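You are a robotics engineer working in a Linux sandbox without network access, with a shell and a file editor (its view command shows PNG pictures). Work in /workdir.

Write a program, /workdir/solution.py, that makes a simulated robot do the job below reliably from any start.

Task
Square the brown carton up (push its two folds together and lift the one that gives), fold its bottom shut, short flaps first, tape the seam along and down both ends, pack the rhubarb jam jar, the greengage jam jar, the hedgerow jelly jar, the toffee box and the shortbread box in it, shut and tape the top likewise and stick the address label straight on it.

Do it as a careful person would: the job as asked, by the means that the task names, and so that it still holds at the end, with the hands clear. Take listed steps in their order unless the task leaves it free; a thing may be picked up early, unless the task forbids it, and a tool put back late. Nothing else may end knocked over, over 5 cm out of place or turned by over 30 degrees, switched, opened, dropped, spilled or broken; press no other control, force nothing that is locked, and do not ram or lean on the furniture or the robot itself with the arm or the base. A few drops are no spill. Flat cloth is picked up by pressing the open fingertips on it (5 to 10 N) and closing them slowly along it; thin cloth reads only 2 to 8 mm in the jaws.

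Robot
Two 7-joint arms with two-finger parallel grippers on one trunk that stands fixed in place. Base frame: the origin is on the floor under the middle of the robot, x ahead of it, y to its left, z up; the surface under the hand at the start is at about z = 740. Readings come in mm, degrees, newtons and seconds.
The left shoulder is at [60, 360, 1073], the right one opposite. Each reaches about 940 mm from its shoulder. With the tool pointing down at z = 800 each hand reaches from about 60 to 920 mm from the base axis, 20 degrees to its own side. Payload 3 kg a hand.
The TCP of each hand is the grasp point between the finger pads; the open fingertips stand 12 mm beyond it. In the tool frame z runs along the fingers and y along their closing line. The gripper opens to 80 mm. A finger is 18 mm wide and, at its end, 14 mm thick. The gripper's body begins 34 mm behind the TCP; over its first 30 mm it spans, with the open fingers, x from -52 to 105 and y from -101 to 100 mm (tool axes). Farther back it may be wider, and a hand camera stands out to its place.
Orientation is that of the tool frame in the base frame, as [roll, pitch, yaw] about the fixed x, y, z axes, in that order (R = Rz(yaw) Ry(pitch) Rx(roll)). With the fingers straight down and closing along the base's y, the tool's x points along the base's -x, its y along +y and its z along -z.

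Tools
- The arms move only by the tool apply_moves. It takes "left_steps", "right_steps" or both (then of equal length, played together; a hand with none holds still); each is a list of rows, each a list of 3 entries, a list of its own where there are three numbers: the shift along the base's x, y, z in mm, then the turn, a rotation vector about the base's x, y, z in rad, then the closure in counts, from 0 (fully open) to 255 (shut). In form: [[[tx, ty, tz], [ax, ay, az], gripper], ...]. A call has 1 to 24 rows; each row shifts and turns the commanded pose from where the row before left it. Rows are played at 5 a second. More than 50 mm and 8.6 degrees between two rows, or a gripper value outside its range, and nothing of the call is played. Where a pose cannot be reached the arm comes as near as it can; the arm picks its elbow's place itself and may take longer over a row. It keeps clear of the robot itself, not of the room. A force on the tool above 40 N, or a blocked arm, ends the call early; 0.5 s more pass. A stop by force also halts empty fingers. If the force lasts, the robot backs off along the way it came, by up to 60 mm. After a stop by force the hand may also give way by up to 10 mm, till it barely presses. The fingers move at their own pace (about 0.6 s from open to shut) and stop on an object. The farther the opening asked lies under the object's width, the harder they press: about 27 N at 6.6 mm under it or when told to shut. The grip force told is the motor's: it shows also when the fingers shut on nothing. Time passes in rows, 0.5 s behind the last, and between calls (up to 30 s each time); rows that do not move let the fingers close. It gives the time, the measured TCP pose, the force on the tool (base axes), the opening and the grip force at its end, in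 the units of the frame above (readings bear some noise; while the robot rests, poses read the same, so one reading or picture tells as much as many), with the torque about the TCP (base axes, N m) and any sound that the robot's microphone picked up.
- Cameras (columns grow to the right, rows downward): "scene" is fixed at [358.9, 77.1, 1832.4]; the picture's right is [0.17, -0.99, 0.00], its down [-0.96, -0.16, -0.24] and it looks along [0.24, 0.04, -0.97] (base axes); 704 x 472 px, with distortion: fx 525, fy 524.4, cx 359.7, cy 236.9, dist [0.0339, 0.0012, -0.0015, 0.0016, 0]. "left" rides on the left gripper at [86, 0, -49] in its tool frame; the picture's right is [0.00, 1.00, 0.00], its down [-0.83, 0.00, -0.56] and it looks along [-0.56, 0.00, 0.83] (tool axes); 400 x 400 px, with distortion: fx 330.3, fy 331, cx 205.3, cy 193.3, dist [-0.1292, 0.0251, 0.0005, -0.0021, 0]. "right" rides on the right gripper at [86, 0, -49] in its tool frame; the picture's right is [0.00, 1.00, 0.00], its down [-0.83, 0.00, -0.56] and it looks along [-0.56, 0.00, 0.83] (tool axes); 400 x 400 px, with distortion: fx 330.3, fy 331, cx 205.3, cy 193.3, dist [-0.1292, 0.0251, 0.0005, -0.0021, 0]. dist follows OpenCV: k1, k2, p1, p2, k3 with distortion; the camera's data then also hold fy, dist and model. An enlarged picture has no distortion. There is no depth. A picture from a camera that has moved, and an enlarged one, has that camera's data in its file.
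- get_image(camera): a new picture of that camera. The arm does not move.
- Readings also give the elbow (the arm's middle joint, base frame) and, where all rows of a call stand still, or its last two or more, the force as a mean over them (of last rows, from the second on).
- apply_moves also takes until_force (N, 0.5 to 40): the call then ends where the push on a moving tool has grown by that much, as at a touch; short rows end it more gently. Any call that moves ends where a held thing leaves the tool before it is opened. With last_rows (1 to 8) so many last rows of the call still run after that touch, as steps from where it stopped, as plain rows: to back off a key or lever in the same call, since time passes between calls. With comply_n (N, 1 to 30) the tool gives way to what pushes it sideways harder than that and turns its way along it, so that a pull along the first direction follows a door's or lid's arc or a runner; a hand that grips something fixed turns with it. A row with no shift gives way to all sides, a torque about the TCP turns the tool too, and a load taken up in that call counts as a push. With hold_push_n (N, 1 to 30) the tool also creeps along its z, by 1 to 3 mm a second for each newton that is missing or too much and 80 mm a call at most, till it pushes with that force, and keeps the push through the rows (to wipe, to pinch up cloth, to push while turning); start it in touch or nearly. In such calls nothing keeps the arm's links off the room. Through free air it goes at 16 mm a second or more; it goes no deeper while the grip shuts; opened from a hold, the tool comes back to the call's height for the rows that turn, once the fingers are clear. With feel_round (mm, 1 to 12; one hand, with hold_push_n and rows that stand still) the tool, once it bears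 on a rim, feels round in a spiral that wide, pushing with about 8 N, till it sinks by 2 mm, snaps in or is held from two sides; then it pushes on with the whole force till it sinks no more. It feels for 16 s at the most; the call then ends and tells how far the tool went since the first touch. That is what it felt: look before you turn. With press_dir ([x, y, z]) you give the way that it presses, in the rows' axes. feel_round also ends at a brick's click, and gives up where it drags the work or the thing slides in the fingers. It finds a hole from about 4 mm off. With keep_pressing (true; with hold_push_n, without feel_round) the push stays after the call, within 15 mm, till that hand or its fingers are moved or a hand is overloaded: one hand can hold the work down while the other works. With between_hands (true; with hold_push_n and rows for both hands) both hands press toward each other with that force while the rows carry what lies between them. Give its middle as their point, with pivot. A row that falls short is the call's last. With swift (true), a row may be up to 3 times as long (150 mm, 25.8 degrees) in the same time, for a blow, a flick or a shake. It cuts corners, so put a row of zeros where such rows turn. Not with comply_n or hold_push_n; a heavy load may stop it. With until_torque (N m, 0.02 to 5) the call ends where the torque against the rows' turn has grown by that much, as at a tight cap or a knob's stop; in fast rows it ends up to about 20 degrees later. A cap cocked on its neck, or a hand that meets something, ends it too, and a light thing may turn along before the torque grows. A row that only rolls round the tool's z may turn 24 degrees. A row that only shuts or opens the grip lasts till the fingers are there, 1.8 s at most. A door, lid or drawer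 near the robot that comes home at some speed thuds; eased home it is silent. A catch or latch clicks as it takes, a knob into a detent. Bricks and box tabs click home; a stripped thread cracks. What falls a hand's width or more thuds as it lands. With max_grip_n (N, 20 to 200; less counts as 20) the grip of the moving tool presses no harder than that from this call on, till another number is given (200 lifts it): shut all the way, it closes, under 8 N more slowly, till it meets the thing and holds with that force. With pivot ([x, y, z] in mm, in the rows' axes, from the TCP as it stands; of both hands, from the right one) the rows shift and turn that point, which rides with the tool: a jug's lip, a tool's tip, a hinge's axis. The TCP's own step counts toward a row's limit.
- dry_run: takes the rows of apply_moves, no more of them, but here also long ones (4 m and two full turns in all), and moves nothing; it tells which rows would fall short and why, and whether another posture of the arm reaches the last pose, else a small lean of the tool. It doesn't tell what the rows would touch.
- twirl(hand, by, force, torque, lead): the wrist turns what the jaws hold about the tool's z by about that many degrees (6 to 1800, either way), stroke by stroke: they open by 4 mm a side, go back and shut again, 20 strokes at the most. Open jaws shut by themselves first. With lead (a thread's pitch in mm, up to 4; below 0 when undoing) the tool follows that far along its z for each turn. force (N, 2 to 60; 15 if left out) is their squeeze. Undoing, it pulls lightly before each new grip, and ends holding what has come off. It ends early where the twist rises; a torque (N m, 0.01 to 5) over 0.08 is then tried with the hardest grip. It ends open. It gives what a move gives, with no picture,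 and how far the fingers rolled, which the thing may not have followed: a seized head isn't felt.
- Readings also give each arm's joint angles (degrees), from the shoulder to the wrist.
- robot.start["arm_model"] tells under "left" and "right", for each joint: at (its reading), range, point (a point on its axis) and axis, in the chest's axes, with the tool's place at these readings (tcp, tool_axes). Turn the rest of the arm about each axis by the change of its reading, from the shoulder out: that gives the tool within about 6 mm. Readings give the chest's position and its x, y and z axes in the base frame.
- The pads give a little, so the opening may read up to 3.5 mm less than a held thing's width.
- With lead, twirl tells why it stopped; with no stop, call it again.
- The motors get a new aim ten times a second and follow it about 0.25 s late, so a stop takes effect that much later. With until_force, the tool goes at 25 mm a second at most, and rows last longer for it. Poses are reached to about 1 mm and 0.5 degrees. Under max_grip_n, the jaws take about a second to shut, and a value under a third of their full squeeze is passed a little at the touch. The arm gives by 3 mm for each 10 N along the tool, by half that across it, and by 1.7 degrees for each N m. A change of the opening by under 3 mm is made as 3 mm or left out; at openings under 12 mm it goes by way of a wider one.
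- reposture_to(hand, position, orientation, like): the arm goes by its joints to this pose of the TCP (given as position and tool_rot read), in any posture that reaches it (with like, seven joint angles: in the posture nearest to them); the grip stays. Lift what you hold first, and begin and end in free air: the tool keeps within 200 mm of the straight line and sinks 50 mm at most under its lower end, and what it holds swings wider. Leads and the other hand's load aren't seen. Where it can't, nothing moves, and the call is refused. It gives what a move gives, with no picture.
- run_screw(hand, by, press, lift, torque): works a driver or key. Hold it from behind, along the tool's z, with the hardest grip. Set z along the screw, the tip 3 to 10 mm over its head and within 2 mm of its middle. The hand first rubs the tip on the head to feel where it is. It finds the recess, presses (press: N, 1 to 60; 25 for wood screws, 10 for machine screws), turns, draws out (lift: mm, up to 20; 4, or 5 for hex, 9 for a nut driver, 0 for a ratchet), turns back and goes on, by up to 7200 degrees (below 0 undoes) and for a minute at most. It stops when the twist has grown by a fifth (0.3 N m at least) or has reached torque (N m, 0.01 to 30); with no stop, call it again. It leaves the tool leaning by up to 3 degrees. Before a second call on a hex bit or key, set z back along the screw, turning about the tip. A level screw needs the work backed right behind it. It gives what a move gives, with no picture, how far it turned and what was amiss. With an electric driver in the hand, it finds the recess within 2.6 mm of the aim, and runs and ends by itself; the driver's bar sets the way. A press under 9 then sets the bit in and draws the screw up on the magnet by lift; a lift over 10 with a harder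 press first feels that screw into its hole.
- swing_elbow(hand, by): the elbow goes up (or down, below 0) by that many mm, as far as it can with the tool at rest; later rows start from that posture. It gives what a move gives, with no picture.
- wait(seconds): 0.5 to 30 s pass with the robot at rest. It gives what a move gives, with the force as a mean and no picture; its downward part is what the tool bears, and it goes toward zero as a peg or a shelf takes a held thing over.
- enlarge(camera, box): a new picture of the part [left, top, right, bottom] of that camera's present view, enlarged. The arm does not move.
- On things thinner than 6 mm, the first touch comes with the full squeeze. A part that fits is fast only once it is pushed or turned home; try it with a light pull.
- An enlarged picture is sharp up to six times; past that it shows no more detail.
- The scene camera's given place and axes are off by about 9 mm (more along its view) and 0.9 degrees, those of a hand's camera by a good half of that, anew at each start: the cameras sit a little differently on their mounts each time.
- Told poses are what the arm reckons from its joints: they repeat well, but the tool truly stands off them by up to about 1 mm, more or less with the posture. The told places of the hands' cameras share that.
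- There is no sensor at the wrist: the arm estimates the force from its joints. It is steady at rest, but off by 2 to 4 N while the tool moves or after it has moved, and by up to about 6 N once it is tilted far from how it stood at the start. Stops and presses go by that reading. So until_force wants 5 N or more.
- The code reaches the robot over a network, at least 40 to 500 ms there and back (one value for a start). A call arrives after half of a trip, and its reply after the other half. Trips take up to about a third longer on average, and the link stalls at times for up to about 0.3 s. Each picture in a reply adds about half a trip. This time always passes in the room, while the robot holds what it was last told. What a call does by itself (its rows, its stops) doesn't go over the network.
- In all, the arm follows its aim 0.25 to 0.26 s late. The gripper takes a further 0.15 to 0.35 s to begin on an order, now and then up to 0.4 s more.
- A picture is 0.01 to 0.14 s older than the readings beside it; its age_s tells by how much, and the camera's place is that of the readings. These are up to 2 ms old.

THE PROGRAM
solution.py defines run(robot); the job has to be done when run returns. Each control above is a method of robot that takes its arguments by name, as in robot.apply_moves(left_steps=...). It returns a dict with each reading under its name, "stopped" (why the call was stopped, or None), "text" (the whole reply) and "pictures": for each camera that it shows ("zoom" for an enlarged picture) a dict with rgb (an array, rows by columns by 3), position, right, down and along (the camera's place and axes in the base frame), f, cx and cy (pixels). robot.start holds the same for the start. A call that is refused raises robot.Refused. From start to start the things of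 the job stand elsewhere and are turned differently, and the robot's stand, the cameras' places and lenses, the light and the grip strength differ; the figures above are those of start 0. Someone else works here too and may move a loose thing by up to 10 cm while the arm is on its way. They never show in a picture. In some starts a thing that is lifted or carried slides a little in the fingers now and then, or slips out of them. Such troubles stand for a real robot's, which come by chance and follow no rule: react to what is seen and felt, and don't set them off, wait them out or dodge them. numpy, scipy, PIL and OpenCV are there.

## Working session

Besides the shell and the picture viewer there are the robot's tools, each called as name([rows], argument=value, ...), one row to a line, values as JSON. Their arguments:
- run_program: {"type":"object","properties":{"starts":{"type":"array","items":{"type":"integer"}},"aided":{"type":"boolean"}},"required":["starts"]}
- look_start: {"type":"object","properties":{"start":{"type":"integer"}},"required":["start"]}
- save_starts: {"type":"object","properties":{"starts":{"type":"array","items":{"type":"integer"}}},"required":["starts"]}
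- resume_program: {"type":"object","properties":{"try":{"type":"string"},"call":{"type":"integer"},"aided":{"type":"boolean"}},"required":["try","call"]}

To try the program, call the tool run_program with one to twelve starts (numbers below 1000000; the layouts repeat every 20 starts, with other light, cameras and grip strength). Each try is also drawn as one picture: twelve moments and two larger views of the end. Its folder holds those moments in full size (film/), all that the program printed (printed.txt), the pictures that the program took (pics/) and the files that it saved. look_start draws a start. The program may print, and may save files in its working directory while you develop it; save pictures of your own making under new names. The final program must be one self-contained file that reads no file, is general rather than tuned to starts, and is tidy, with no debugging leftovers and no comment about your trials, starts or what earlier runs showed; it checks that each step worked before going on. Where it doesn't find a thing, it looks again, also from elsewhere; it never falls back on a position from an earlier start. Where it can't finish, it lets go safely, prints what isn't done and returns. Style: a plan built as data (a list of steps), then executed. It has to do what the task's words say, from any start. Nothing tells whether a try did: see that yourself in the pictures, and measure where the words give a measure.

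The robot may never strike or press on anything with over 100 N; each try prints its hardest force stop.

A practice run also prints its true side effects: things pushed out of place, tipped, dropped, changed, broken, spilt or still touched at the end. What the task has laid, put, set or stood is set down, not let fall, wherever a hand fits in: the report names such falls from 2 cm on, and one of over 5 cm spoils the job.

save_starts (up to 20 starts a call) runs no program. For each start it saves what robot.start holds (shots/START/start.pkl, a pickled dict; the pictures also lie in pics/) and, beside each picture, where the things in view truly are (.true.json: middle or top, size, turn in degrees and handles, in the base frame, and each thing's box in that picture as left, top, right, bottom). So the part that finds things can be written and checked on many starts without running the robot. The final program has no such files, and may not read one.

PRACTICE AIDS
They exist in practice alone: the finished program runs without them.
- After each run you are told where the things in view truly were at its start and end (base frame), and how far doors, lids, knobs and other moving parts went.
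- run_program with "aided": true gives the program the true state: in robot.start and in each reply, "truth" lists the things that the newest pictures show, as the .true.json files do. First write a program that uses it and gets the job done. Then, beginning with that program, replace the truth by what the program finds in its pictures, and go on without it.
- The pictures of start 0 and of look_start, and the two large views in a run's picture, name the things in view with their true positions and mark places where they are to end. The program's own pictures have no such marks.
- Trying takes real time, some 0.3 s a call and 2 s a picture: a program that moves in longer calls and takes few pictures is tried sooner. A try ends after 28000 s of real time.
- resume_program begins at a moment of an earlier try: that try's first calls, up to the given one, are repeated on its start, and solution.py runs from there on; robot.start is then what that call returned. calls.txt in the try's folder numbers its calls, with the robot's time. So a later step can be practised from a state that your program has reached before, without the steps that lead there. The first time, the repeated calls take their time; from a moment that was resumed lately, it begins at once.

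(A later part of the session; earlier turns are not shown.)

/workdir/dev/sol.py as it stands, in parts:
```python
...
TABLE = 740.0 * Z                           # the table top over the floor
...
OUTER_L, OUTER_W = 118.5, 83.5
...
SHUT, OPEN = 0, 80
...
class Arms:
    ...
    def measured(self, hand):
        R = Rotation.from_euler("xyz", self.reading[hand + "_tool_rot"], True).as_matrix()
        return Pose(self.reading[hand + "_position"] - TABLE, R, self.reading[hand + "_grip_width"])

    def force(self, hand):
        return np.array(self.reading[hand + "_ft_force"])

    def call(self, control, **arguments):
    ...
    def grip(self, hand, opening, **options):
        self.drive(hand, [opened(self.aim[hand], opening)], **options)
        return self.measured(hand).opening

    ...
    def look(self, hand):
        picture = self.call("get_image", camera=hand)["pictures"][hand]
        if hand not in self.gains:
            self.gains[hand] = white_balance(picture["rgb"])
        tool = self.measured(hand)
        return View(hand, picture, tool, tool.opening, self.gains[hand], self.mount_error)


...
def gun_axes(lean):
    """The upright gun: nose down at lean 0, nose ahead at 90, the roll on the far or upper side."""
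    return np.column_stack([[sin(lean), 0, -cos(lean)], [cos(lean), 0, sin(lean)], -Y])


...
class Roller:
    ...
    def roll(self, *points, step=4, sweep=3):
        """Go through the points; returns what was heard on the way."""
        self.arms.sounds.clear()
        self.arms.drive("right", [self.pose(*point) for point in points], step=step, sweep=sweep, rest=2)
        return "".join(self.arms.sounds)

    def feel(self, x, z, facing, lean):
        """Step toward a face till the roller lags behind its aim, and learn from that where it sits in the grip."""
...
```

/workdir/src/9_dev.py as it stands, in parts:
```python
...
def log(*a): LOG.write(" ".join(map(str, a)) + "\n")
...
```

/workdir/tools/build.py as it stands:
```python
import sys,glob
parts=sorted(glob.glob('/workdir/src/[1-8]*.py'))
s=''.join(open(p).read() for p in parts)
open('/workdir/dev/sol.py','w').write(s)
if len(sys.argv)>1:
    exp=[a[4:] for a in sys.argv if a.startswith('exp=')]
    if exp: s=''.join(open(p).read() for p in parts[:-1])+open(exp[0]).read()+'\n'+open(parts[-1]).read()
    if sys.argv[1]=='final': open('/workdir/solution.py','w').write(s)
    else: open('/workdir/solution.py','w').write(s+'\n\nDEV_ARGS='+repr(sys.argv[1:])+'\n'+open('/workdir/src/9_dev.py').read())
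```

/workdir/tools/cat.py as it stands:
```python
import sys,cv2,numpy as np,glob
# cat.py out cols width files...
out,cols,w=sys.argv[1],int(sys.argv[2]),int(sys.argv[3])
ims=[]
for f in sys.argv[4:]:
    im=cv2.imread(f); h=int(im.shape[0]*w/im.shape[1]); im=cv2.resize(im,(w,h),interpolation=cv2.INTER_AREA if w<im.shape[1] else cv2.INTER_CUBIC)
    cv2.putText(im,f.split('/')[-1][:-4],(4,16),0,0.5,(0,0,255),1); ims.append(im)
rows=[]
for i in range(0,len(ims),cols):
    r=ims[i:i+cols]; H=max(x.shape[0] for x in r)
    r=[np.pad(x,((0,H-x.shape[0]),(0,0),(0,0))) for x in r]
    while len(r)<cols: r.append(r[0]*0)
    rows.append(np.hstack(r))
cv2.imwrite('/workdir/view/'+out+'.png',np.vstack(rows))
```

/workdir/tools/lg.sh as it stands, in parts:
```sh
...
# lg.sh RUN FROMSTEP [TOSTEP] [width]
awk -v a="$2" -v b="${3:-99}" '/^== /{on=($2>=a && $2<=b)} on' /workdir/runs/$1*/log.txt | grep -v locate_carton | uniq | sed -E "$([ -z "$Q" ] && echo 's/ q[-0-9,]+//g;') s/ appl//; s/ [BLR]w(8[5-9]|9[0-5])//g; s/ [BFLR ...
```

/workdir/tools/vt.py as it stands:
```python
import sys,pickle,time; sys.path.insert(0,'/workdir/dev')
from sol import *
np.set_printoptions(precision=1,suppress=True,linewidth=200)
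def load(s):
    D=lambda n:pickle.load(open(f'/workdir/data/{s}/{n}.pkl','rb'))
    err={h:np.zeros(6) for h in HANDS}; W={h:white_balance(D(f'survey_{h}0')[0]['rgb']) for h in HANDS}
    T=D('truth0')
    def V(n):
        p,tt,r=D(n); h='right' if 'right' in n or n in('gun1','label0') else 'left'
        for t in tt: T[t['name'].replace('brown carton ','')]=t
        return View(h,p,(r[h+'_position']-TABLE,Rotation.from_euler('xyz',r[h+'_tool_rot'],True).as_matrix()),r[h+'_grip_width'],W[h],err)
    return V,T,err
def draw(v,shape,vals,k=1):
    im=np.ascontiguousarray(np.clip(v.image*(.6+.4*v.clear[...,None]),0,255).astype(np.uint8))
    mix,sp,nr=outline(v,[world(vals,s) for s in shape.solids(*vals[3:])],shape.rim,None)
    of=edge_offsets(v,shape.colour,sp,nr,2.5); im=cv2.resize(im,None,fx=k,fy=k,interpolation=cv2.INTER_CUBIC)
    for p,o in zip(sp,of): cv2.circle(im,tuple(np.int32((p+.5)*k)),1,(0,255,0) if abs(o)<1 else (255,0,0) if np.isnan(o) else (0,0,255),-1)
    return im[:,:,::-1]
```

```bash
cd /workdir; for s in 102 103; do echo == $s; grep -nE "droop|end_tape|feel|!!" runs/089_start$s/log.txt | cut -c1-200 | sed 's/(54.*Rb90//' ; done; echo; awk '/== 11/{p=1} p' runs/089_start106/log.txt | cut -c1-260 | head -50
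```

```text
== 102
210:   droop 0.5
211:187 feel:1680 appl |r 702,74,300 F1,-3,-5 w22g21 q8,40,18,89,96,64,46 <red  -29,17,-0 t90>  Rw89  
212:188 feel:1680 appl |r 699,74,301 F2,-3,-5 w22g21 q8,39,18,90,96,64,45 <red  -28,17,-0 t90>  Rw89  
213:189 feel:1680 appl |r 697,74,300 F2,-3,-5 w22g21 q8,39,18,91,96,64,45 <red  -29,18,-0 t90>  Rw89  
214:190 feel:1680 appl |r 694,74,300 F4,-2,-5 w22g22 q8,38,18,91,97,64,44 <red  -28,18,-0 t90>  Rw89  
215:191 feel:1680 appl |r 691,74,301 F5,-2,-5 w22g21 q8,38,18,92,97,64,43 <red  -28,18,-0 t90>  Rw89  
219:195 feel:1680 appl |r 683,75,372 F3,-1,-4 w22g21 q7,31,20,94,97,63,53 <red  -30,18,-0 t91>  Rw89  
220:196 feel:1680 appl |r 684,74,368 F1,-2,-4 w22g21 q7,31,20,94,97,63,52 <red  -30,17,0 t91>  Rw89  
221:197 feel:1680 appl |r 683,74,367 F1,-2,3 w22g21 q7,31,20,94,97,63,52 <red  -30,18,0 t91>  Rw89 ['heard: rip'] 
222:198 feel:1680 appl |r 683,75,367 F1,-1,8 w22g21 q7,31,20,94,97,63,52 <red  -30,18,-0 t91>  Rw89  
233:209 feel:1680 appl |r 245,86,247 F1,-3,-4 w22g21 q16,-5,41,161,148,72,-60 <red  -30,17,-0 t90>   
234:210 feel:1680 appl |r 248,87,247 F1,-2,-3 w22g21 q16,-5,41,161,147,72,-60 <red  -30,17,-0 t90>   
235:211 feel:1680 appl |r 251,86,247 F1,-3,-4 w22g21 q16,-5,41,160,147,72,-60 <red  -30,17,-1 t90>   
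236:212 feel:1680 appl |r 254,86,248 F1,-2,-4 w22g21 q15,-4,40,160,146,72,-60 <red  -30,17,-1 t90>   
237:213 feel:1680 appl |r 256,86,246 F-1,-2,-4 w22g21 q15,-4,40,160,145,72,-60 <red  -30,17,-1 t90>   
238:214 feel:1680 appl |r 258,86,246 F-3,-3,-4 w22g21 q15,-4,40,160,145,72,-60 <red  -30,16,-0 t90>  ['heard: rip'] 
239:215 end_tape:1715 appl |r 267,86,218 F-4,-2,-4 w23g21 q14,5,38,158,142,73,-63 <red  -30,15,-0 t90>  ['heard: rip'] 
240:216 end_tape:1719 appl |r 331,84,278 F1,-1,-4 w24g21 q10,-3,35,152,134,69,-20 <red  -30,15,-0 t90>   
241:217 end_tape:1719 appl |r 345,85,287 F-5,-1,-1 w24g21 q10,-2,34,151,132,69,-12 <red  -31,14,-1 t90>   
242:218 end_tape:1719 appl |r 362,85,294 F-7,-2,3 w24g21 q9,-2,33,148,129,68,-4 <red  -31,12,-1 t90>   
243:!! tape the bottom: the blade does not cut the tape
285:   droop 0.6
286:259 feel:1680 appl |r 702,73,302 F2,-2,-5 w22g21 q1,41,27,90,91,60,46 <red  -29,17,1 t89>  Rw89  
287:260 feel:1680 appl |r 699,73,303 F3,-2,-4 w22g21 q1,41,28,90,92,60,45 <red  -29,17,1 t89>  Rw89  
288:261 feel:1680 appl |r 696,73,302 F3,-2,-4 w22g21 q1,40,28,91,92,60,45 <red  -29,17,1 t89>  Rw89  
289:262 feel:1680 appl |r 694,73,303 F5,-2,-4 w22g21 q1,40,28,92,92,60,44 <red  -29,17,1 t89>  Rw89  
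293:266 feel:1680 appl |r 683,73,373 F2,-2,-4 w22g21 q-0,32,30,94,93,59,53 <red  -30,18,1 t90>  Rw89  
294:267 feel:1680 appl |r 683,73,370 F1,-1,-2 w22g21 q-0,32,30,94,93,59,52 <red  -31,18,2 t90>  Rw89  
295:268 feel:1680 appl |r 683,73,368 F1,-1,-1 w22g21 q-0,33,30,94,93,59,52 <red  -31,17,2 t90>  Rw89  
296:269 feel:1680 appl |r 683,73,368 F2,-1,5 w22g21 q-0,33,30,94,93,59,52 <red  -31,17,2 t90>  Rw89 ['heard: rip'] 
307:280 feel:1680 appl |r 245,84,250 F1,-4,-5 w22g21 q4,-8,54,162,148,74,-57 <red  -30,18,2 t90>   
308:281 feel:1680 appl |r 247,84,250 F1,-4,-5 w22g21 q3,-8,54,162,148,73,-58 <red  -31,18,1 t90>   
309:282 feel:1680 appl |r 250,84,250 F2,-2,-6 w22g21 q3,-7,54,161,147,73,-58 <red  -31,17,2 t90>   
310:283 feel:1680 appl |r 254,84,250 F1,-2,-6 w22g21 q3,-7,54,161,147,73,-58 <red  -31,17,1 t90>   
311:284 feel:1680 appl |r 255,84,250 F-3,-2,-5 w22g21 q2,-6,53,161,146,73,-57 <red  -30,17,1 t90>  ['heard: rip'] 
312:285 end_tape:1715 appl |r 262,84,221 F-4,-3,-3 w22g21 q0,5,52,158,142,73,-63 <red  -31,17,1 t90>  ['heard: rip'] 
313:286 end_tape:1719 appl |r 328,83,283 F1,-2,-4 w23g21 q-1,-6,48,153,135,70,-18 <red  -32,15,2 t90>   
314:287 end_tape:1719 appl |r 344,82,292 F-2,-0,-3 w23g21 q-2,-5,46,152,132,70,-10 <red  -32,15,1 t90>   
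315:288 end_tape:1719 appl |r 360,82,300 F-7,-2,4 w24g21 q-2,-4,45,149,130,69,-2 <red  -32,14,2 t90>   
316:!! tape the bottom: the blade does not cut the tape
329:!! Not done: tape the bottom; put the tape gun back; check the bottom tape; turn the carton upright; spread the top flaps; pack the rhubarb jam jar; check the rhubarb jam jar; pack the greengage j
== 103
113:!! square the carton up: stopped in row 14 (right hand): the force on the tool passed its limit at 40 N (the readings are from after the stop)
246:   droop 0.9
247:213 feel:1680 appl |r 704,108,301 F1,-0,-5 w22g21 q8,43,23,85,94,59,47 <red  -27,17,1 t89>  Rw89 ['stops so far: 1, the hardest at 40 N'] 
248:214 feel:1680 appl |r 701,108,302 F1,-0,-5 w22g22 q8,43,23,86,94,59,46 <red  -27,17,0 t89>  Rw89 ['stops so far: 1, the hardest at 40 N'] 
249:215 feel:1680 appl |r 698,108,301 F1,0,-6 w22g22 q8,42,23,86,94,59,46 <red  -28,17,0 t89>  Rw89 ['stops so far: 1, the hardest at 40 N'] 
250:216 feel:1680 appl |r 696,108,301 F3,-1,-6 w22g22 q8,42,23,87,95,59,45 <red  -27,17,1 t89>  Rw89 ['stops so far: 1, the hardest at 40 N'] 
254:220 feel:1680 appl |r 684,108,371 F0,0,-6 w22g22 q7,34,25,90,95,58,54 <red  -29,17,2 t91>  Rw89 ['stops so far: 1, the hardest at 40 N'] 
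255:221 feel:1680 appl |r 684,108,369 F1,-0,-6 w22g22 q7,34,25,90,95,58,53 <red  -30,17,1 t91>  Rw89 ['stops so far: 1, the hardest at 40 N'] 
256:222 feel:1680 appl |r 684,108,367 F1,-1,-1 w22g22 q7,35,25,90,95,58,53 <red  -30,17,2 t91>  Rw89 ['heard: rip', 'stops so far: 1, the hardest at 40
257:223 feel:1680 appl |r 684,108,366 F2,-1,4 w22g22 q7,35,25,90,95,58,53 <red  -29,17,2 t91>  Rw89 ['stops so far: 1, the hardest at 40 N'] 
268:234 feel:1680 appl |r 248,119,247 F2,-0,-5 w22g22 q16,0,43,156,149,69,-63 <red  -29,17,1 t90>  ['stops so far: 1, the hardest at 40 N'] 
269:235 feel:1680 appl |r 251,119,248 F0,-2,-7 w22g22 q16,0,43,155,149,68,-63 <red  -30,17,0 t90>  ['stops so far: 1, the hardest at 40 N'] 
270:236 feel:1680 appl |r 254,118,247 F-0,-0,-5 w22g22 q16,1,43,155,148,69,-62 <red  -29,17,0 t90>  ['stops so far: 1, the hardest at 40 N'] 
271:237 feel:1680 appl |r 256,119,247 F-2,-1,-4 w22g22 q15,1,43,155,148,68,-62 <red  -29,17,1 t90>  ['stops so far: 1, the hardest at 40 N'] 
272:238 feel:1680 appl |r 258,118,247 F-6,0,-6 w22g23 q15,1,43,155,148,68,-62 <red  -30,17,-0 t90>  ['heard: rip', 'stops so far: 1, the hardest a
273:239 end_tape:1715 appl |r 266,118,218 F-4,0,-5 w23g22 q14,9,41,153,145,70,-64 <red  -29,16,-0 t90>  ['heard: rip', 'stops so far: 1, the harde
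274:240 end_tape:1719 appl |r 331,116,281 F0,-0,-5 w23g22 q10,1,39,148,137,65,-21 <red  -30,15,-0 t90>  ['stops so far: 1, the hardest at 40 N'] 
275:241 end_tape:1719 appl |r 346,117,289 F-6,-1,-1 w23g22 q10,1,38,146,134,64,-13 <red  -31,15,-0 t90>  ['stops so far: 1, the hardest at 40 N'] 
276:242 end_tape:1719 appl |r 362,118,297 F-9,-1,3 w24g22 q9,2,38,144,132,64,-6 <red  -30,13,-0 t90>  ['stops so far: 1, the hardest at 40 N'] 
277:!! tape the bottom: the blade does not cut the tape
319:   droop 1.1
320:283 feel:1680 appl |r 703,106,302 F0,0,-6 w22g23 q5,44,28,85,91,57,47 <red  -29,17,2 t89>  Rw89 ['stops so far: 1, the hardest at 40 N'] 
321:284 feel:1680 appl |r 700,106,303 F-0,-2,-5 w22g22 q5,44,28,86,91,57,47 <red  -29,17,2 t89>  Rw89 ['stops so far: 1, the hardest at 40 N'] 
322:285 feel:1680 appl |r 697,107,303 F2,-0,-6 w22g22 q5,43,28,86,92,57,46 <red  -30,17,2 t89>  Rw89 ['stops so far: 1, the hardest at 40 N'] 
323:286 feel:1680 appl |r 694,106,302 F3,-0,-6 w22g22 q4,43,28,87,92,57,45 <red  -30,18,2 t89>  Rw89 ['stops so far: 1, the hardest at 40 N'] 
327:290 feel:1680 appl |r 682,107,373 F-0,-0,-5 w22g23 q3,35,30,90,92,56,54 <red  -32,17,2 t89>  Rw89 ['stops so far: 1, the hardest at 40 N'] 
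328:291 feel:1680 appl |r 682,107,370 F1,0,-4 w22g22 q3,35,30,90,92,56,54 <red  -32,17,2 t89>  Rw89 ['stops so far: 1, the hardest at 40 N'] 
329:292 feel:1680 appl |r 682,107,368 F1,-0,0 w22g22 q4,35,28,90,92,57,54 <red  -31,17,2 t89>  Rw89 ['heard: rip', 'stops so far: 1, the hardest at 40 
330:293 feel:1680 appl |r 682,106,368 F2,-1,6 w22g23 q4,35,28,90,92,57,54 <red  -31,17,2 t89>  Rw89 ['stops so far: 1, the hardest at 40 N'] 
341:304 feel:1680 appl |r 243,116,249 F0,-2,-6 w22g22 q10,-1,50,156,150,69,-62 <red  -31,17,2 t90>  ['stops so far: 1, the hardest at 40 N'] 
342:305 feel:1680 appl |r 246,117,249 F0,-1,-5 w22g22 q10,-1,50,156,150,69,-62 <red  -32,17,2 t90>  ['stops so far: 1, the hardest at 40 N'] 
343:306 feel:1680 appl |r 250,116,249 F-0,1,-5 w22g22 q10,-1,49,156,149,69,-62 <red  -31,17,1 t90>  ['stops so far: 1, the hardest at 40 N'] 
344:307 feel:1680 appl |r 253,116,248 F1,1,-6 w22g22 q10,-0,49,156,148,69,-62 <red  -31,16,2 t90>  ['stops so far: 1, the hardest at 40 N'] 
345:308 feel:1680 appl |r 255,117,248 F1,-0,-7 w22g22 q9,0,49,155,148,69,-62 <red  -31,17,2 t90>  ['stops so far: 1, the hardest at 40 N'] 
346:309 feel:1680 appl |r 257,116,248 F-4,1,-6 w22g22 q9,0,49,155,148,69,-61 <red  -32,17,2 t90>  ['heard: rip', 'stops so far: 1, the hardest at 
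347:310 end_tape:1715 appl |r 262,117,220 F-4,1,-4 w22g22 q9,9,47,153,145,69,-65 <red  -31,17,2 t90>  ['heard: rip', 'stops so far: 1, the hardest
348:311 end_tape:1719 appl |r 327,115,284 F-0,-0,-6 w23g22 q5,-1,45,148,137,65,-20 <red  -32,16,1 t89>  ['stops so far: 1, the hardest at 40 N'] 
349:312 end_tape:1719 appl |r 342,114,291 F-2,-2,-6 w23g22 q4,-0,44,147,135,64,-12 <red  -32,16,2 t89>  ['heard: snap', 'stops so far: 1, the hard
350:313 end_tape:1724 appl |r 299,114,288 F1,-1,-5 w23g22 q7,-5,46,152,141,66,-13 <red  -32,16,2 t89>  ['stops so far: 1, the hardest at 40 N'] 
351:314 end_tape:1725 appl |r 265,116,419 F1,-1,-6 w23g23 q15,-33,43,152,140,58,5 <red  -32,15,1 t89>  ['stops so far: 1, the hardest at 40 N'] 

== 11 tape the bottom @165 t=438 
166 hold_shut:1336 appl |l 458,110,196 F-2,-2,17 w49 q5,-1,27,142,1,39,31 (547,190,871 y179.0 t90) Bb90 Bw92 Fb90 Lb90 Rb90 Rw88  
167 locate_carton:793 appl |r 538,-191,330 F0,0,1 w80 q11,-7,8,126,1,60,-51 (547,190,871 y179.0 t90) Bb90 Bw92 Fb90 Lb90 Rb90 Rw88  
168 locate_carton:796 repo |r 440,-108,404 F-1,0,1 w80 q16,-24,14,134,13,62,-42 (547,190,871 y179.0 t90) Bb90 Bw92 Fb90 Lb90 Rb90 Rw88  
169 locate_carton:797 appl |r 439,-108,404 F-1,1,1 w80 q16,-24,14,134,13,62,-42 (547,190,871 y179.0 t90) Bb90 Bw92 Fb90 Lb90 Rb90 Rw88  
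171 locate_carton:796 repo |r 603,-122,404 F-0,-0,1 w80 q15,5,6,102,10,72,-87 (547,190,871 y179.0 t90) Bb90 Bw92 Fb90 Lb90 Rb90 Rw88  
172 locate_carton:797 appl |r 603,-122,404 F-0,0,1 w80 q15,5,6,102,10,72,-87 (547,190,871 y179.0 t90) Bb90 Bw92 Fb90 Lb90 Rb90 Rw88  
   fit card [541.3 109.5  -0.6  90.   90.   90.   90. ] -> [542.3 109.7  -2.2  84.2 126.   89.8  88.9] [65 57]
   fit card [541.3 101.5  -0.6  90.   90.   90.   90. ] -> [542.3 109.7  -2.1  84.5 126.   89.6  88.9] [66 58]
   flaps (90, 90, 90, 90) [0. 0. 0. 0.]
174 take_gun:1610 appl |r 536,-294,179 F-0,-0,-1 w80 q6,3,2,141,0,36,2 (547,190,871 y179.0 t90) Bb90 Bw92 Fb90 Lb90 Rb90 Rw88  
   fit red [ 565. -277.    0.] -> [ 568.4 -274.7    5.2] [71]
176 grip_handle:1464 appl |r 534,-295,75 F-0,0,0 w80 q6,18,1,141,-1,21,3 (547,190,871 y179.0 t90) Bb90 Bw92 Fb90 Lb90 Rb90 Rw88  
177 grip_handle:1465 appl |r 532,-295,46 F-2,0,0 w80 q7,22,1,140,-1,17,3 (547,190,871 y179.0 t90) Bb90 Bw92 Fb90 Lb90 Rb90 Rw88  
178 grip_handle:1466 appl |r 542,-294,46 F-1,0,1 w32 q7,23,1,139,-1,18,3 (547,190,871 y179.0 t90) Bb90 Bw92 Fb90 Lb90 Rb90 Rw88  
179 shut_on_handle:1455 appl |r 542,-294,46 F-1,0,1 w22g20 q7,23,1,139,-1,18,3 <red  -29,18,17 t0> (547,190,871 y179.0 t90) Bb90 Bw92 Fb90 Lb90 Rb90 Rw88  
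180 slide_gun:1487 appl |r 542,-279,46 F-1,0,1 w22g20 q8,23,1,138,-1,18,5 <red  -29,17,17 t0> (547,190,871 y179.0 t90) Bb90 Bw92 Fb90 Lb90 Rb90 Rw88  
181 release_gun:1480 appl |r 536,-280,179 F-0,0,-0 w80 q8,3,2,140,-0,37,4 (547,190,871 y179.0 t90) Bb90 Bw92 Fb90 Lb90 Rb90 Rw88  
182 grip_handle:1464 appl |r 534,-280,74 F-1,0,-0 w80 q8,18,1,141,-1,22,5 (547,190,871 y179.0 t90) Bb90 Bw92 Fb90 Lb90 Rb90 Rw88  
183 grip_handle:1465 appl |r 533,-280,28 F-0,1,0 w80 q8,25,1,139,-1,16,6 (547,190,871 y179.0 t90) Bb90 Bw92 Fb90 Lb90 Rb90 Rw88  
184 grip_handle:1466 appl |r 542,-279,28 F-1,0,1 w32 q8,26,1,137,-1,16,6 (547,190,871 y179.0 t90) Bb90 Bw92 Fb90 Lb90 Rb90 Rw88  
185 shut_on_handle:1455 appl |r 542,-279,28 F-0,1,1 w22g21 q8,26,1,137,-1,16,6 <red  -28,17,-1 t0> (547,190,871 y179.0 t90) Bb90 Bw92 Fb90 Lb90 Rb90 Rw88  
186 carry_gun:1493 appl |r 543,-265,196 F-1,1,2 w0g16 q-7,6,8,136,52,53,-41 (547,190,871 y179.0 t90) Bb88 Bw92 Fb88 Lb90 Rb90 Rw88  stopped in row 12 (right hand): the held thing left the tool; the commanded pose is now the measured one
!! tape the bottom: stopped in row 12 (right hand): the held thing left the tool
187 free_hand:1942 appl |r 543,-265,329 F-1,0,1 w0g16 q-8,-7,6,131,45,67,-27 (547,190,871 y179.0 t90) Bb88 Bw92 Fb88 Lb90 Rb90 Rw88 ['heard: thud'] 
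188 free_hand:1944 repo |r 542,-278,330 F-1,0,-0 w0g16 q1,-10,8,130,2,60,3 (547,190,871 y179.0 t90) Bb88 Bw92 Fb88 Lb90 Rb90 Rw88  
189 free_hand:1953 appl |r 542,-278,330 F-1,0,-0 w80 q1,-10,8,130,2,60,3 (547,190,871 y179.0 t90) Bb88 Bw92 Fb88 Lb90 Rb90 Rw88  
190 free_hand:1954 appl |r 542,-278,330 F-0,0,-0 w80 q1,-10,8,130,2,60,3 (547,190,871 y179.0 t90) Bb88 Bw92 Fb88 Lb90 Rb90 Rw88  
   est [542.3 109.7  -2.1] goods {'shor': [-2.0, -0.0], 'toff': [-1.0, 0.0], 'hedg': [-0.0, 1.0], 'gree': [-0.0, 0.0], 'rhub': [-0.0, 1.0]}
== 11 tape the bottom @190 t=480 AGAIN
191 hold_shut:1336 appl |l 458,109,196 F-1,-0,23 w49 q5,-1,27,142,1,38,32 (547,190,871 y179.0 t90) Bb90 Bw92 Fb90 Lb90 Rb90 Rw88  
192 locate_carton:793 appl |r 542,-278,330 F-0,0,-0 w80 q1,-10,8,130,2,60,3 (547,190,871 y179.0 t90) Bb90 Bw92 Fb90 Lb90 Rb90 Rw88  
193 locate_carton:796 repo |r 441,-108,403 F-1,0,-0 w80 q16,-24,14,134,13,62,-42 (547,190,871 y179.0 t90) Bb90 Bw92 Fb90 Lb90 Rb90 Rw88  
194 locate_carton:797 appl |r 441,-108,404 F-1,0,0 w80 q16,-24,14,134,13,62,-42 (547,190,871 y179.0 t90) Bb90 Bw92 Fb90 Lb90 Rb90 Rw88  
196 locate_carton:796 repo |r 605,-122,403 F-1,1,1 w80 q14,5,6,102,10,72,-87 (547,190,871 y179.0 t90) Bb90 Bw92 Fb90 Lb90 Rb90 Rw88  
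197 locate_carton:797 appl |r 605,-122,403 F-1,1,1 w80 q14,5,6,102,10,72,-87 (547,189,871 y179.0 t90) Bb90 Bw92 Fb90 Lb90 Rb90 Rw88  
   fit card [542.3 109.7  -2.1  90.   90.   90.   90. ] -> [542.6 109.4  -2.1  84.6 126.   89.8  89.2] [66 59]
   fit card [542.3 109.7  -2.1  90.   90.   90.   90. ] -> [542.6 109.4  -2.1  84.6 126.   89.8  89.2] [66 59]
   flaps (90, 90, 90, 90) [0. 0. 0. 0.]
199 overlook:698 appl |r 422,-250,585 F1,2,1 w80 q6,-14,6,93,6,121,14 (547,189,871 y179.0 t90) Bb90 Bw92 Fb90 Lb90 Rb90 Rw88  
201 overlook:698 appl |r 522,-250,536 F0,1,1 w80 q6,-11,6,100,2,95,12 (547,189,871 y179.0 t90) Bb90 Bw92 Fb90 Lb90 Rb90 Rw88  
!! tape the bottom: the tape gun is not to be found
   est [542.6 109.4  -2.1] goods {'shor': [-2.0, -0.0], 'toff': [-1.0, 0.0], 'hedg': [-0.0, 1.0], 'gree': [-0.0, 0.0], 'rhub': [-0.0, 1.0]}
203 give_up:1981 appl |l 450,400,368 F1,-4,-0 w80 q2,-29,-6,142,-4,67,-48 (546,191,871 y179.0 t90) Bb53 Fb53 Lb89 Lw88 Rb89 Rw88  
204 give_up:1981 appl |r 450,-401,371 F-0,2,1 w80 q6,-30,-10,142,-5,68,-46 (546,191,871 y179.0 t90) Bb53 Fb53 Lb89 Lw88 Rb89 Rw88  
!! Not done: tape the bottom; put the tape gun back; check the bottom tape; turn the carton upright; spread the top flaps; pack the rhubarb jam jar; check the rhubarb jam jar; pack the greengage jam jar; check the greengage jam jar; pack the hedgerow jelly jar
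```

```bash
cd /workdir; grep -nE "carry_gun.*(left the tool)|gun has turned|gun has slipped|does not take" runs/0[5-9]*/log.txt | sed -E 's/\(5[0-9]+,[0-9]+,[0-9]+ y[-0-9.]+ t90\).*(stopped in)/ \1/' | cut -c1-230; echo; grep -hE "left the tool" runs/0[5-9]*/log.txt | grep -v '^!!' | sed -E 's/^[0-9]+ ([a-z_]+):[0-9]+ appl \|(.) ([-0-9,]+) .*stopped in row ([0-9]+).*/\1 \2 \3 row \4/' | sort | uniq -c | sort -k2,2 -k6n | head -70
```

```text
runs/063_start59/log.txt:436:385 carry_gun:1318 appl |r 471,-219,120 F-1,1,1 w0 q3,5,16,150,-3,25,26  stopped in row 4 (right hand): the held thing left the tool; the commanded pose is now the measured one
runs/078_start78/log.txt:242:215 carry_gun:1405 appl |r 571,-248,104 F0,-1,0 w0g34 q-8,19,19,133,-12,30,14  stopped in row 8 (right hand): the held thing left the tool; the commanded pose is now the measured one
runs/082_start84/log.txt:453:!! tape the top: the gun has turned in the fingers
runs/082_start93/log.txt:495:426 carry_gun:1459 appl |r 506,-337,196 F1,1,-1 w0g20 q-18,1,9,141,48,57,-45 (493,192,792 y3.0 t90) Bb90 Bt89 Bw91 Fb90 Ft88 Lb90 Lt90 Lw89  stopped in row 12 (right hand): the held thing left the tool
runs/082_start98/log.txt:201:176 carry_gun:1459 appl |r 571,-250,129 F1,-2,-2 w0g15 q14,15,-1,133,2,32,4  stopped in row 5 (right hand): the held thing left the tool; the commanded pose is now the measured one
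runs/082_start99/log.txt:324:269 carry_gun:1459 appl |r 606,-134,357 F2,-3,0 w0g23 q1,12,2,123,93,87,9  stopped in row 6 (right hand): the held thing left the tool; the commanded pose is now the measured one
runs/089_start106/log.txt:211:186 carry_gun:1493 appl |r 543,-265,196 F-1,1,2 w0g16 q-7,6,8,136,52,53,-41  stopped in row 12 (right hand): the held thing left the tool; the commanded pose is now the measured one

      1   DROP 25 552,-195,244 stopped in row 17 (right hand): the held thing left the tool
      1 182 free_hand:1926 repo |r 506,-200,313 F-1,-0,1 w27 q2,-12,15,134,11,58,-4 (547,195,871 y179.0 t90) Bb88 Bw91 Fb88 Lb90 Rb90 Rw89 ['heard: thud'] stopped (right hand): the held thing left the tool; the commanded pose is now the measured one
      1 200 free_hand:1926 repo |r 662,-199,323 F-3,0,2 w28 q15,14,-0,102,3,65,19 (543,193,871 y-179.0 t90) Bb90 Bw92 Fb90 Lb90 Rb90 Rw88 ['heard: thud'] stopped (right hand): the held thing left the tool; the commanded pose is now the measured one
      1 carry l 444,288,79 row 4
      1 carry l 466,326,137 row 4
      1 carry l 545,315,135 row 4
      1 carry l 655,326,127 row 4
      1 carry l 675,375,200 row 4
      1 carry l 427,293,135 row 5
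      1 carry l 620,436,169 row 5
      1 carry l 626,486,125 row 5
      1 carry l 731,374,205 row 5
      1 carry l 450,101,140 row 6
      1 carry l 706,308,245 row 6
      1 carry l 749,385,244 row 6
      1 carry l 686,255,245 row 10
      1 carry l 570,294,246 row 12
      1 carry_gun r 471,-219,120 row 4
      1 carry_gun r 571,-250,129 row 5
      1 carry_gun r 606,-134,357 row 6
      1 carry_gun r 571,-248,104 row 8
      1 carry_gun r 506,-337,196 row 12
      1 carry_gun r 543,-265,196 row 12
      1 cutplay r 552,-195,244 row 17
      1 lay_gun r 406,-314,191 row 13
```

```bash
cd /workdir; cat tools/rv.py | head -40; ls runs/089_start102/views | tr '\n' ' '; ls runs/089_start106/film runs/088_start106/film; ls runs/088_start106/pics | grep png | tail -22 | tr '\n' ' '
```

```text
import sys,glob; sys.path.insert(0,'/workdir/tools')
from vt import *
def rview(run,n):
    d=glob.glob(f'/workdir/runs/{run}*')[0]
    hand,pic,tool,gains,err,T,seen,step=pickle.load(open(f'{d}/views/{int(n):03d}.pkl','rb'))
    return View(hand,pic,tool,tool[2],gains,err),T
def show(ims,cols=3,name='out'):
    while len(ims)%cols: ims.append(ims[0]*0)
    cv2.imwrite(f'/workdir/view/{name}.png',np.vstack([np.hstack(ims[i:i+cols]) for i in range(0,len(ims),cols)]))
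def raw(v): return np.ascontiguousarray(np.clip(v.image,0,255).astype(np.uint8)[:,:,::-1])
if __name__=='__main__': show([raw(rview(sys.argv[1],n)[0]) for n in sys.argv[2:]],min(3,len(sys.argv)-2))
002.pkl 003.pkl 005.pkl 006.pkl 010.pkl 012.pkl 014.pkl 017.pkl 019.pkl 021.pkl 025.pkl 027.pkl 029.pkl 031.pkl 033.pkl 035.pkl 044.pkl 046.pkl 048.pkl 057.pkl 059.pkl 068.pkl 070.pkl 079.pkl 083.pkl 086.pkl 093.pkl 096.pkl 112.pkl 115.pkl 128.pkl 131.pkl 140.pkl 143.pkl 153.pkl 156.pkl 168.pkl 171.pkl 173.pkl 186.pkl 231.pkl 234.pkl 241.pkl 244.pkl 246.pkl 248.pkl 250.pkl 258.pkl runs/088_start106/film:
00_0s.png
01_26s.png
02_63s.png
03_89s.png
04_112s.png
05_148s.png
06_212s.png
07_268s.png
08_354s.png
09_496s.png
10_698s.png
11_790s.png

runs/089_start106/film:
00_0s.png
01_28s.png
02_50s.png
03_78s.png
04_100s.png
05_118s.png
06_149s.png
07_179s.png
08_257s.png
09_350s.png
10_426s.png
11_506s.png
290_right.png 292_right.png 301_right.png 320_right.png 323_right.png 325_right.png 327_right.png 329_right.png 338_right.png 352_right.png 355_right.png 357_right.png 359_right.png 361_right.png 377_right.png 380_right.png 382_right.png 384_right.png 389_right.png 392_right.png 395_right.png 397_right.png 
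```

```bash
cd /workdir; rm -f view/out.png; P=runs/088_start106/pics; ls $P | grep png | tail -40 | head -18 | tr '\n' ' '; python3 tools/cat.py out 4 330 $P/301_right.png $P/338_right.png $P/382_right.png $P/384_right.png $P/395_right.png $P/397_right.png runs/088_start106/film/11_790s.png runs/089_start106/film/11_506s.png $(ls runs/089_start102/pics/*.png | tail -11 | head -4)
```

```text
147_right.png 155_left.png 159_right.png 181_left.png 185_right.png 199_left.png 202_right.png 213_left.png 216_right.png 227_left.png 230_right.png 243_right.png 246_right.png 249_right.png 263_right.png 283_right.png 286_right.png 288_right.png 
```

View /workdir/view/out.png

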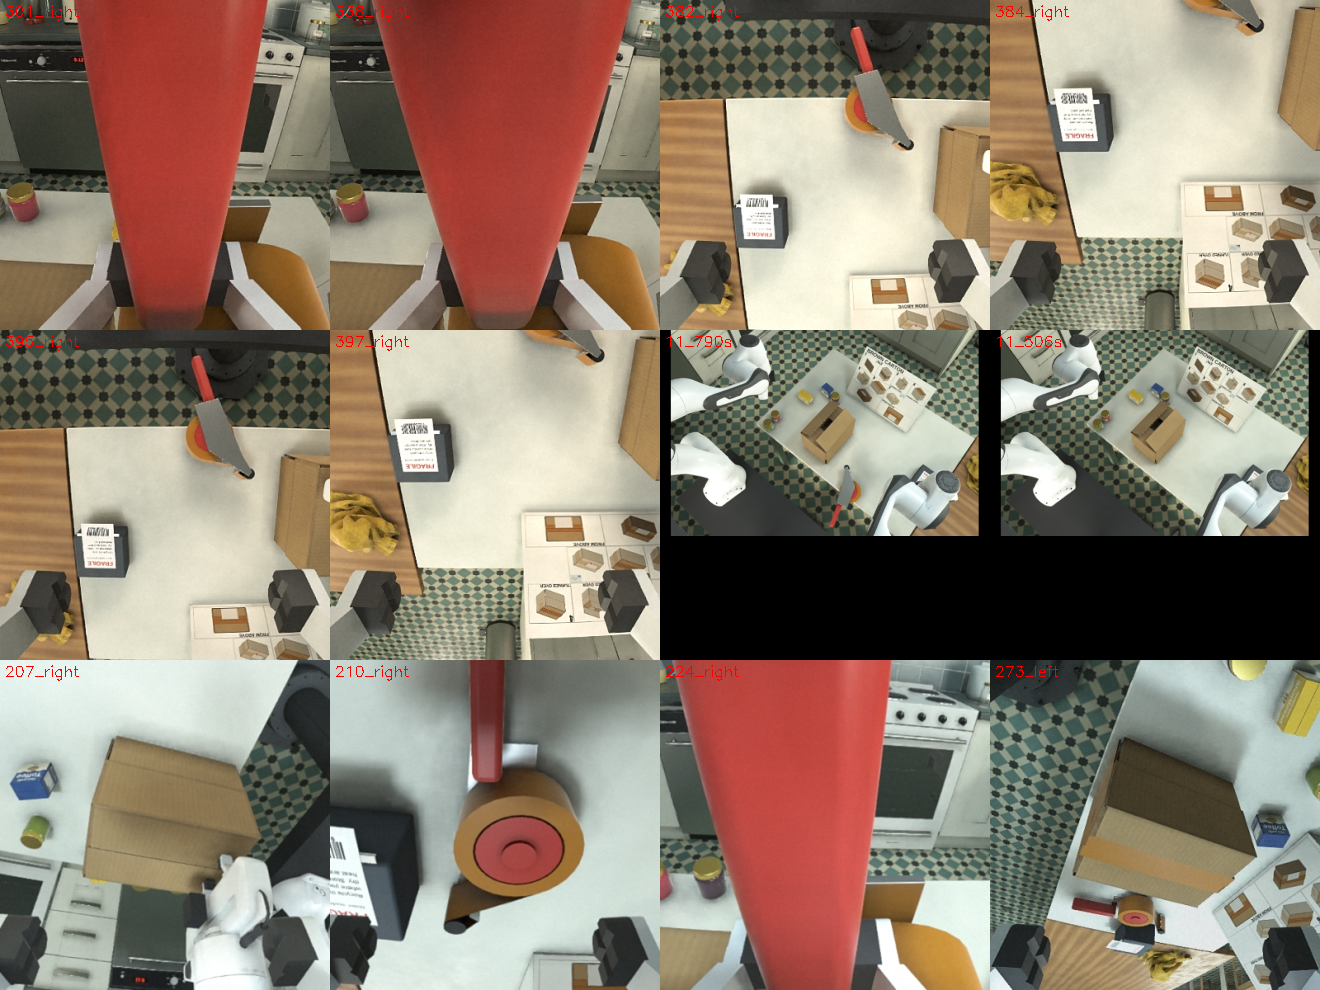

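```bash
cd /workdir; rm -f view/out.png; python3 tools/rv.py 089_start102 234 241 244; for r in 089_start101 089_start102 089_start103 082_start81 082_start98 082_start84; do echo == $r; grep -E "feel|start_tape" runs/$r/log.txt | head -11 | grep -B1 -A1 -m2 start_tape | sed -E 's/ q[-0-9,]+//; s/\(5[0-9]+,.*R[a-z][0-9]+//' | cut -c1-150; done
```

```text
== 089_start101
214 feel:1680 appl |r 695,108,301 F4,-3,-4 w22g29 <red  -30,17,-0 t89>   
215 start_tape:1693 appl |r 683,108,329 F7,-3,-6 w23g29 <red  -30,18,-1 t89>  ['heard: rip'] 
216 start_tape:1695 appl |r 681,108,348 F9,-5,-5 w23g29 <red  -29,18,0 t89>  ['heard: rip'] 
217 start_tape:1696 appl |r 685,109,371 F5,-2,-6 w22g29 <red  -31,17,-0 t90>   
== 089_start102
191 feel:1680 appl |r 691,74,301 F5,-2,-5 w22g21 <red  -28,18,-0 t90>   
192 start_tape:1693 appl |r 680,75,328 F5,-1,-6 w23g21 <red  -28,19,-0 t91>  ['heard: rip'] 
193 start_tape:1695 appl |r 679,75,348 F4,-1,-7 w23g21 <red  -28,19,0 t91>  ['heard: rip'] 
194 start_tape:1696 appl |r 683,75,372 F3,-1,-4 w22g21 <red  -30,18,-0 t91>   
== 089_start103
216 feel:1680 appl |r 696,108,301 F3,-1,-6 w22g22 <red  -27,17,1 t89>  ['stops so far: 1, the hardest at 40 N'] 
217 start_tape:1693 appl |r 682,108,328 F5,-0,-6 w23g23 <red  -27,19,1 t91>  ['heard: rip', 'stops so far: 1, the hardest at 40 N'] 
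218 start_tape:1695 appl |r 680,108,348 F5,1,-7 w23g22 <red  -28,19,1 t91>  ['heard: rip', 'stops so far: 1, the hardest at 40 N'] 
219 start_tape:1696 appl |r 684,108,371 F0,0,-6 w22g22 <red  -29,17,2 t91>  ['stops so far: 1, the hardest at 40 N'] 
== 082_start81
206 feel:1509 appl |r 692,109,301 F2,-2,-2 w22g23 <red  -28,18,-0 t89>   
207 start_tape:1522 appl |r 680,109,329 F4,-3,-4 w23g24 <red  -27,20,0 t90>  ['heard: rip'] 
208 start_tape:1524 appl |r 678,109,348 F3,-2,-3 w23g23 <red  -27,20,0 t91>  ['heard: rip'] 
209 start_tape:1525 appl |r 682,110,371 F0,-3,-3 w22g23 <red  -29,18,-0 t90>   
== 082_start98
207 feel:1509 appl |r 694,105,301 F6,-1,-7 w22g22 <red  -31,17,-1 t90>   
208 start_tape:1522 appl |r 680,105,328 F5,-2,-7 w24g22 <red  -30,19,-0 t90>  ['heard: rip'] 
209 start_tape:1524 appl |r 677,105,349 F5,0,-7 w24g22 <red  -30,21,-0 t90>  ['heard: rip'] 
210 start_tape:1525 appl |r 682,106,372 F2,-0,-7 w22g22 <red  -33,18,-1 t90>   
== 082_start84
196 feel:1509 appl |r 691,106,301 F5,-2,-8 w22g42 <red  -28,18,-0 t89>   
197 start_tape:1522 appl |r 680,106,329 F7,-5,-11 w22g42 <red  -29,19,0 t89>  ['heard: rip'] 
198 start_tape:1524 appl |r 679,106,349 F7,-4,-9 w22g42 <red  -28,19,-0 t89>  ['heard: rip'] 
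199 start_tape:1525 appl |r 682,107,371 F0,-4,-11 w22g42 <red  -29,17,1 t90>   
```

View /workdir/view/out.png

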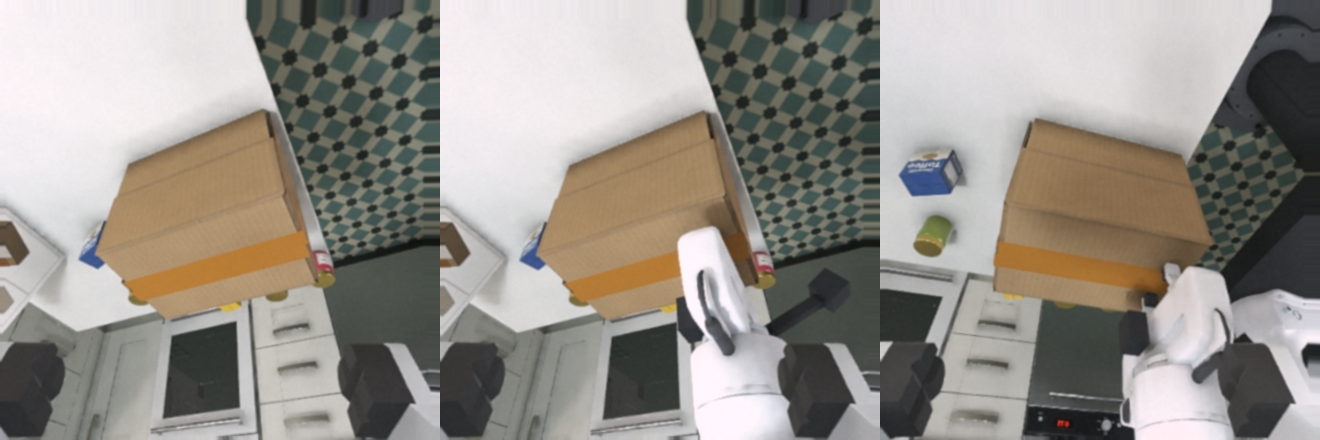

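```bash
cd /workdir; grep "^== 11" runs/089_start102/log.txt; cat > dev/exp_cut.py <<'E'
def xlog(roller, tag, heard):
    a = roller.arms; h = a.measured('right'); t = a.robot.T['red tape gun']
    d = (np.array(t['centre']) - TABLE - h.p) @ h.R
    log('  X', tag, 'F', a.force('right'), 'M', np.array(a.reading['right_moment']) * 10, 'w', h.opening, 'lag', a.aim['right'].p - h.p, 'gun', d, {k: v for k, v in t.items() if k not in ('name', 'centre', 'box', 'size')} if 'start' in tag else '', heard)
def end_tape(roller, tail):
    roller.feel(-OUTER_L, -12, 180, 75)
    xlog(roller, 'start', '')
    xlog(roller, 'down', roller.roll((-OUTER_L, -12, 180, 75, 11), (-OUTER_L, -tail, 180, 72, 12), step=5))
    seq = [(0, l, 7) for l in (60, 50, 45, 42, 39, 36, 33, 30)] + [(3, 30, 7), (6, 30, 7), (9, 30, 7), (9, 30, 12), (9, 36, 12), (9, 42, 12), (9, 50, 12), (9, 36, 12), (9, 24, 12)]
    for dz, lean, press in seq:
        heard = roller.roll((-OUTER_L, -tail - dz, 180, lean, press), step=6, sweep=2)
        xlog(roller, str((dz, lean, press)), heard)
        if 'snap' in heard: break
    roller.roll((-OUTER_L, -tail, 180, lean, 0, 35), step=6)
    roller.arms.look('right')
    roller.arms.call('get_image', camera='scene')
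    raise StopIteration
E
python3 tools/build.py tries=3 until=12 tape=1 from=089_start102:11 exp=dev/exp_cut.py
```

```text
== 11 tape the bottom @163 t=431 
== 11 tape the bottom @227 t=594 AGAIN
```

resume_program(try="089_start102", call=163, aided=true)

```text
start 102: the program ran to its end; ended at 559 s after 56 calls; force stops 0; side effects: parcel back bottom is still touched; parcel front bottom is still touched; parcel gun is still touched; picture: runs/090_start102/film.png
truly, at the start (base frame, mm): brown carton middle [595.0, -5.0, 742.0], turned -90.0 degrees; rhubarb jam jar middle [456.0, 200.0, 771.0], turned -66.0 degrees; brown carton inside top [550.0, -5.0, 823.0], turned -90.0 degrees; greengage jam jar middle [794.0, 251.0, 771.0], turned 114.0 degrees; hedgerow jelly jar middle [548.0, 253.0, 771.0], turned -152.0 degrees; toffee box middle [800.0, 90.0, 770.0], turned 20.0 degrees; shortbread box middle [628.0, 288.0, 767.0], turned 106.0 degrees; address label middle [685.0, -520.0, 815.0], turned -90.0 degrees; brown carton back wall middle [595.0, -165.0, 751.0], turned to 178.0 degrees (shut 90.0, open 0.0); brown carton back bottom flap middle [504.0, -165.0, 751.0], turned to 0.0 degrees (shut 90.0, open 0.0); brown carton back top flap middle [686.0, -165.0, 751.0], turned to 0.0 degrees (shut 90.0, open 0.0); brown carton front bottom flap middle [504.0, -5.0, 742.0], turned to 0.0 degrees (shut 90.0, open 0.0); brown carton left wall middle [595.0, 30.0, 748.0], turned to 2.0 degrees (shut 90.0, open 0.0); brown carton left bottom flap middle [508.0, 30.0, 748.0], turned to 0.0 degrees (shut 90.0, open 0.0); brown carton front top flap middle [686.0, -5.0, 742.0], turned to 0.0 degrees (shut 90.0, open 0.0);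 brown carton left top flap middle [682.0, 30.0, 748.0], turned to 0.0 degrees (shut 90.0, open 0.0)
truly, at the end (base frame, mm): brown carton middle [544.0, 157.0, 871.0], turned 180.0 degrees; rhubarb jam jar middle [435.0, 345.0, 771.0], turned -66.0 degrees; brown carton inside top [543.0, 76.0, 916.0], turned 180.0 degrees; greengage jam jar middle [794.0, 251.0, 771.0], turned 114.0 degrees; hedgerow jelly jar middle [532.0, 356.0, 771.0], turned -152.0 degrees; toffee box middle [785.0, 106.0, 770.0], turned 20.0 degrees; shortbread box middle [647.0, 343.0, 767.0], turned 106.0 degrees; address label middle [685.0, -520.0, 815.0], turned -90.0 degrees; brown carton left bottom flap middle [618.0, 76.0, 918.0], turned to 90.0 degrees (shut 90.0, open 0.0); red tape gun middle [318.0, 84.0, 1004.0], turned -2.0 degrees; brown carton front bottom flap middle [544.0, 117.0, 922.0], turned to 90.3 degrees (shut 90.0, open 0.0); brown carton left wall middle [658.0, 75.0, 871.0], turned to 88.7 degrees (shut 90.0, open 0.0); brown carton back bottom flap middle [540.0, 34.0, 922.0], turned to 90.3 degrees (shut 90.0, open 0.0); brown carton back wall middle [539.0, -6.0, 871.0], turned to 91.3 degrees (shut 90.0, open 0.0); brown carton right bottom flap middle [465.0, 75.0, 918.0], turned to 90.0 degrees (shut 90.0, open 0.0); brown carton left top flap middle [658.0, 75.0, 784.0], turned to 0.0 degrees (shut 90.0, open 0.0)
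truly, parts that move: brown carton back wall turns from 90 (shut) to 0 (open) degrees: 178 at the start, 49.4 to 178 on the way, 91.3 at the end; brown carton back bottom flap turns from 90 (shut) to 0 (open) degrees: 0 at the start, 0 to 90.3 on the way, 90.3 at the end; brown carton back top flap turns from 90 (shut) to 0 (open) degrees: 0 at the start, -0.3 to 1 on the way, 0.9 at the end; brown carton front bottom flap turns from 90 (shut) to 0 (open) degrees: 0 at the start, 0 to 90.3 on the way, 90.3 at the end; brown carton left wall turns from 90 (shut) to 0 (open) degrees: 2 at the start, 2 to 130.6 on the way, 88.7 at the end; brown carton left bottom flap turns from 90 (shut) to 0 (open) degrees: 0 at the start, 0 to 141.5 on the way, 90 at the end; brown carton front top flap turns from 90 (shut) to 0 (open) degrees: 0 at the start, 0 to 1.2 on the way, 0.1 at the end; brown carton left top flap turns from 90 (shut) to 0 (open) degrees: 0 at the start, 0 to 0 on the way, 0 at the end
stopped
```

```bash
cd /workdir; grep -E "  X|!!|droop" runs/090*/log.txt | cut -c1-260
```

```text
   droop 0.2
  X start F [-5.1 -2.3 -3.3] M [ 2.2  8.9 -3.7] w 22.0 lag [ 3.5 -2.   3.7] gun [-30.9  16.8  -0.6] {'yaw': -2.0, 'tilt': 90, 'foot_top_z': [892.0, 1098.0], 'handles': [[195.0, 88.0, 1005.0]]} 
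  X down F [-2.1 -1.2 -3.5] M [0.8 9.6 0.8] w 22.8 lag [ 3.7 -2.   3.1] gun [-31.9  15.7  -0.3]  heard: rip
  X (0, 60, 7) F [-0.1 -2.  -5.6] M [ 1.1  6.1 -5.1] w 22.8 lag [ 1.7 -1.8  3.2] gun [-31.2  16.   -0.5]  
  X (0, 50, 7) F [ 1.  -1.5 -5. ] M [ 1.3  8.8 -1.6] w 22.8 lag [ 1.9 -1.6  2.8] gun [-32.1  15.7   0.3]  
  X (0, 45, 7) F [-2.9 -3.3 -5.1] M [ 2.9  8.  -4.6] w 22.8 lag [ 1.4 -1.8  2.7] gun [-31.4  15.8  -0.7]  
  X (0, 42, 7) F [-3.  -2.  -4.1] M [ 0.   9.8 -2.8] w 22.8 lag [ 2.2 -1.7  2.8] gun [-31.4  16.3  -0.5]  heard: snap
```

```bash
cd /workdir; cat > dev/exp_cut.py <<'E'
def xlog(roller, tag, heard):
    a = roller.arms; h = a.measured('right'); t = a.robot.T['red tape gun']
    R = a.robot.T['red tape gun']; u = np.subtract(t['centre'], t['handles'][0]); 
    log('  X', tag, 'F', a.force('right'), 'My %.2f' % a.reading['right_moment'][1], 'w', h.opening, 'lag', a.aim['right'].p - h.p, 'gun', (np.array(t['centre']) - TABLE - h.p) @ h.R,
        'ang %.1f' % np.degrees(np.arctan2(u[0], -u[2])), 'foot', t['foot_top_z'][0] - 740, 'cx', a.robot.T['right wall']['centre'][0], heard)
def end_tape(roller, tail):
    old = [(l, 7) for l in (50, 45, 42, 39, 36, 33, 30)]
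    new = [(l, p) for l, p in ((55, 12), (50, 12.5), (47, 13), (44, 13), (41, 13.5), (38, 14), (35, 14))]
    for extra, seq in ((4, old), (4, new), (8, new), (0, new), (0, old)):
        lever = roller.lever.copy()
        roller.feel(-OUTER_L, -12, 180, 75)
        roller.lever -= extra * (X @ gun_axes(75))
        xlog(roller, f'down {extra}', roller.roll((-OUTER_L, -12, 180, 75, 11), (-OUTER_L, -tail, 180, 72, 12), step=5))
        for lean, press in seq:
            heard = roller.roll((-OUTER_L, -tail, 180, lean, press), step=6, sweep=2)
            xlog(roller, str((lean, press)), heard)
        xlog(roller, 'off', roller.roll((-OUTER_L, -tail, 180, lean, 0, 20), step=6))
        roller.lever = lever
        roller.arms.grip('right', 21); roller.arms.grip('right', SHUT)
        xlog(roller, 'back', roller.roll((-OUTER_L, -12, 180, 75, 0, 12), step=10, sweep=5))
    raise StopIteration
E
sed -i "/roller.arms.grip('right', 21)/d" dev/exp_cut.py
python3 tools/build.py tries=3 until=12 tape=1 from=089_start102:11 exp=dev/exp_cut.py
```

```text
(no output)
```

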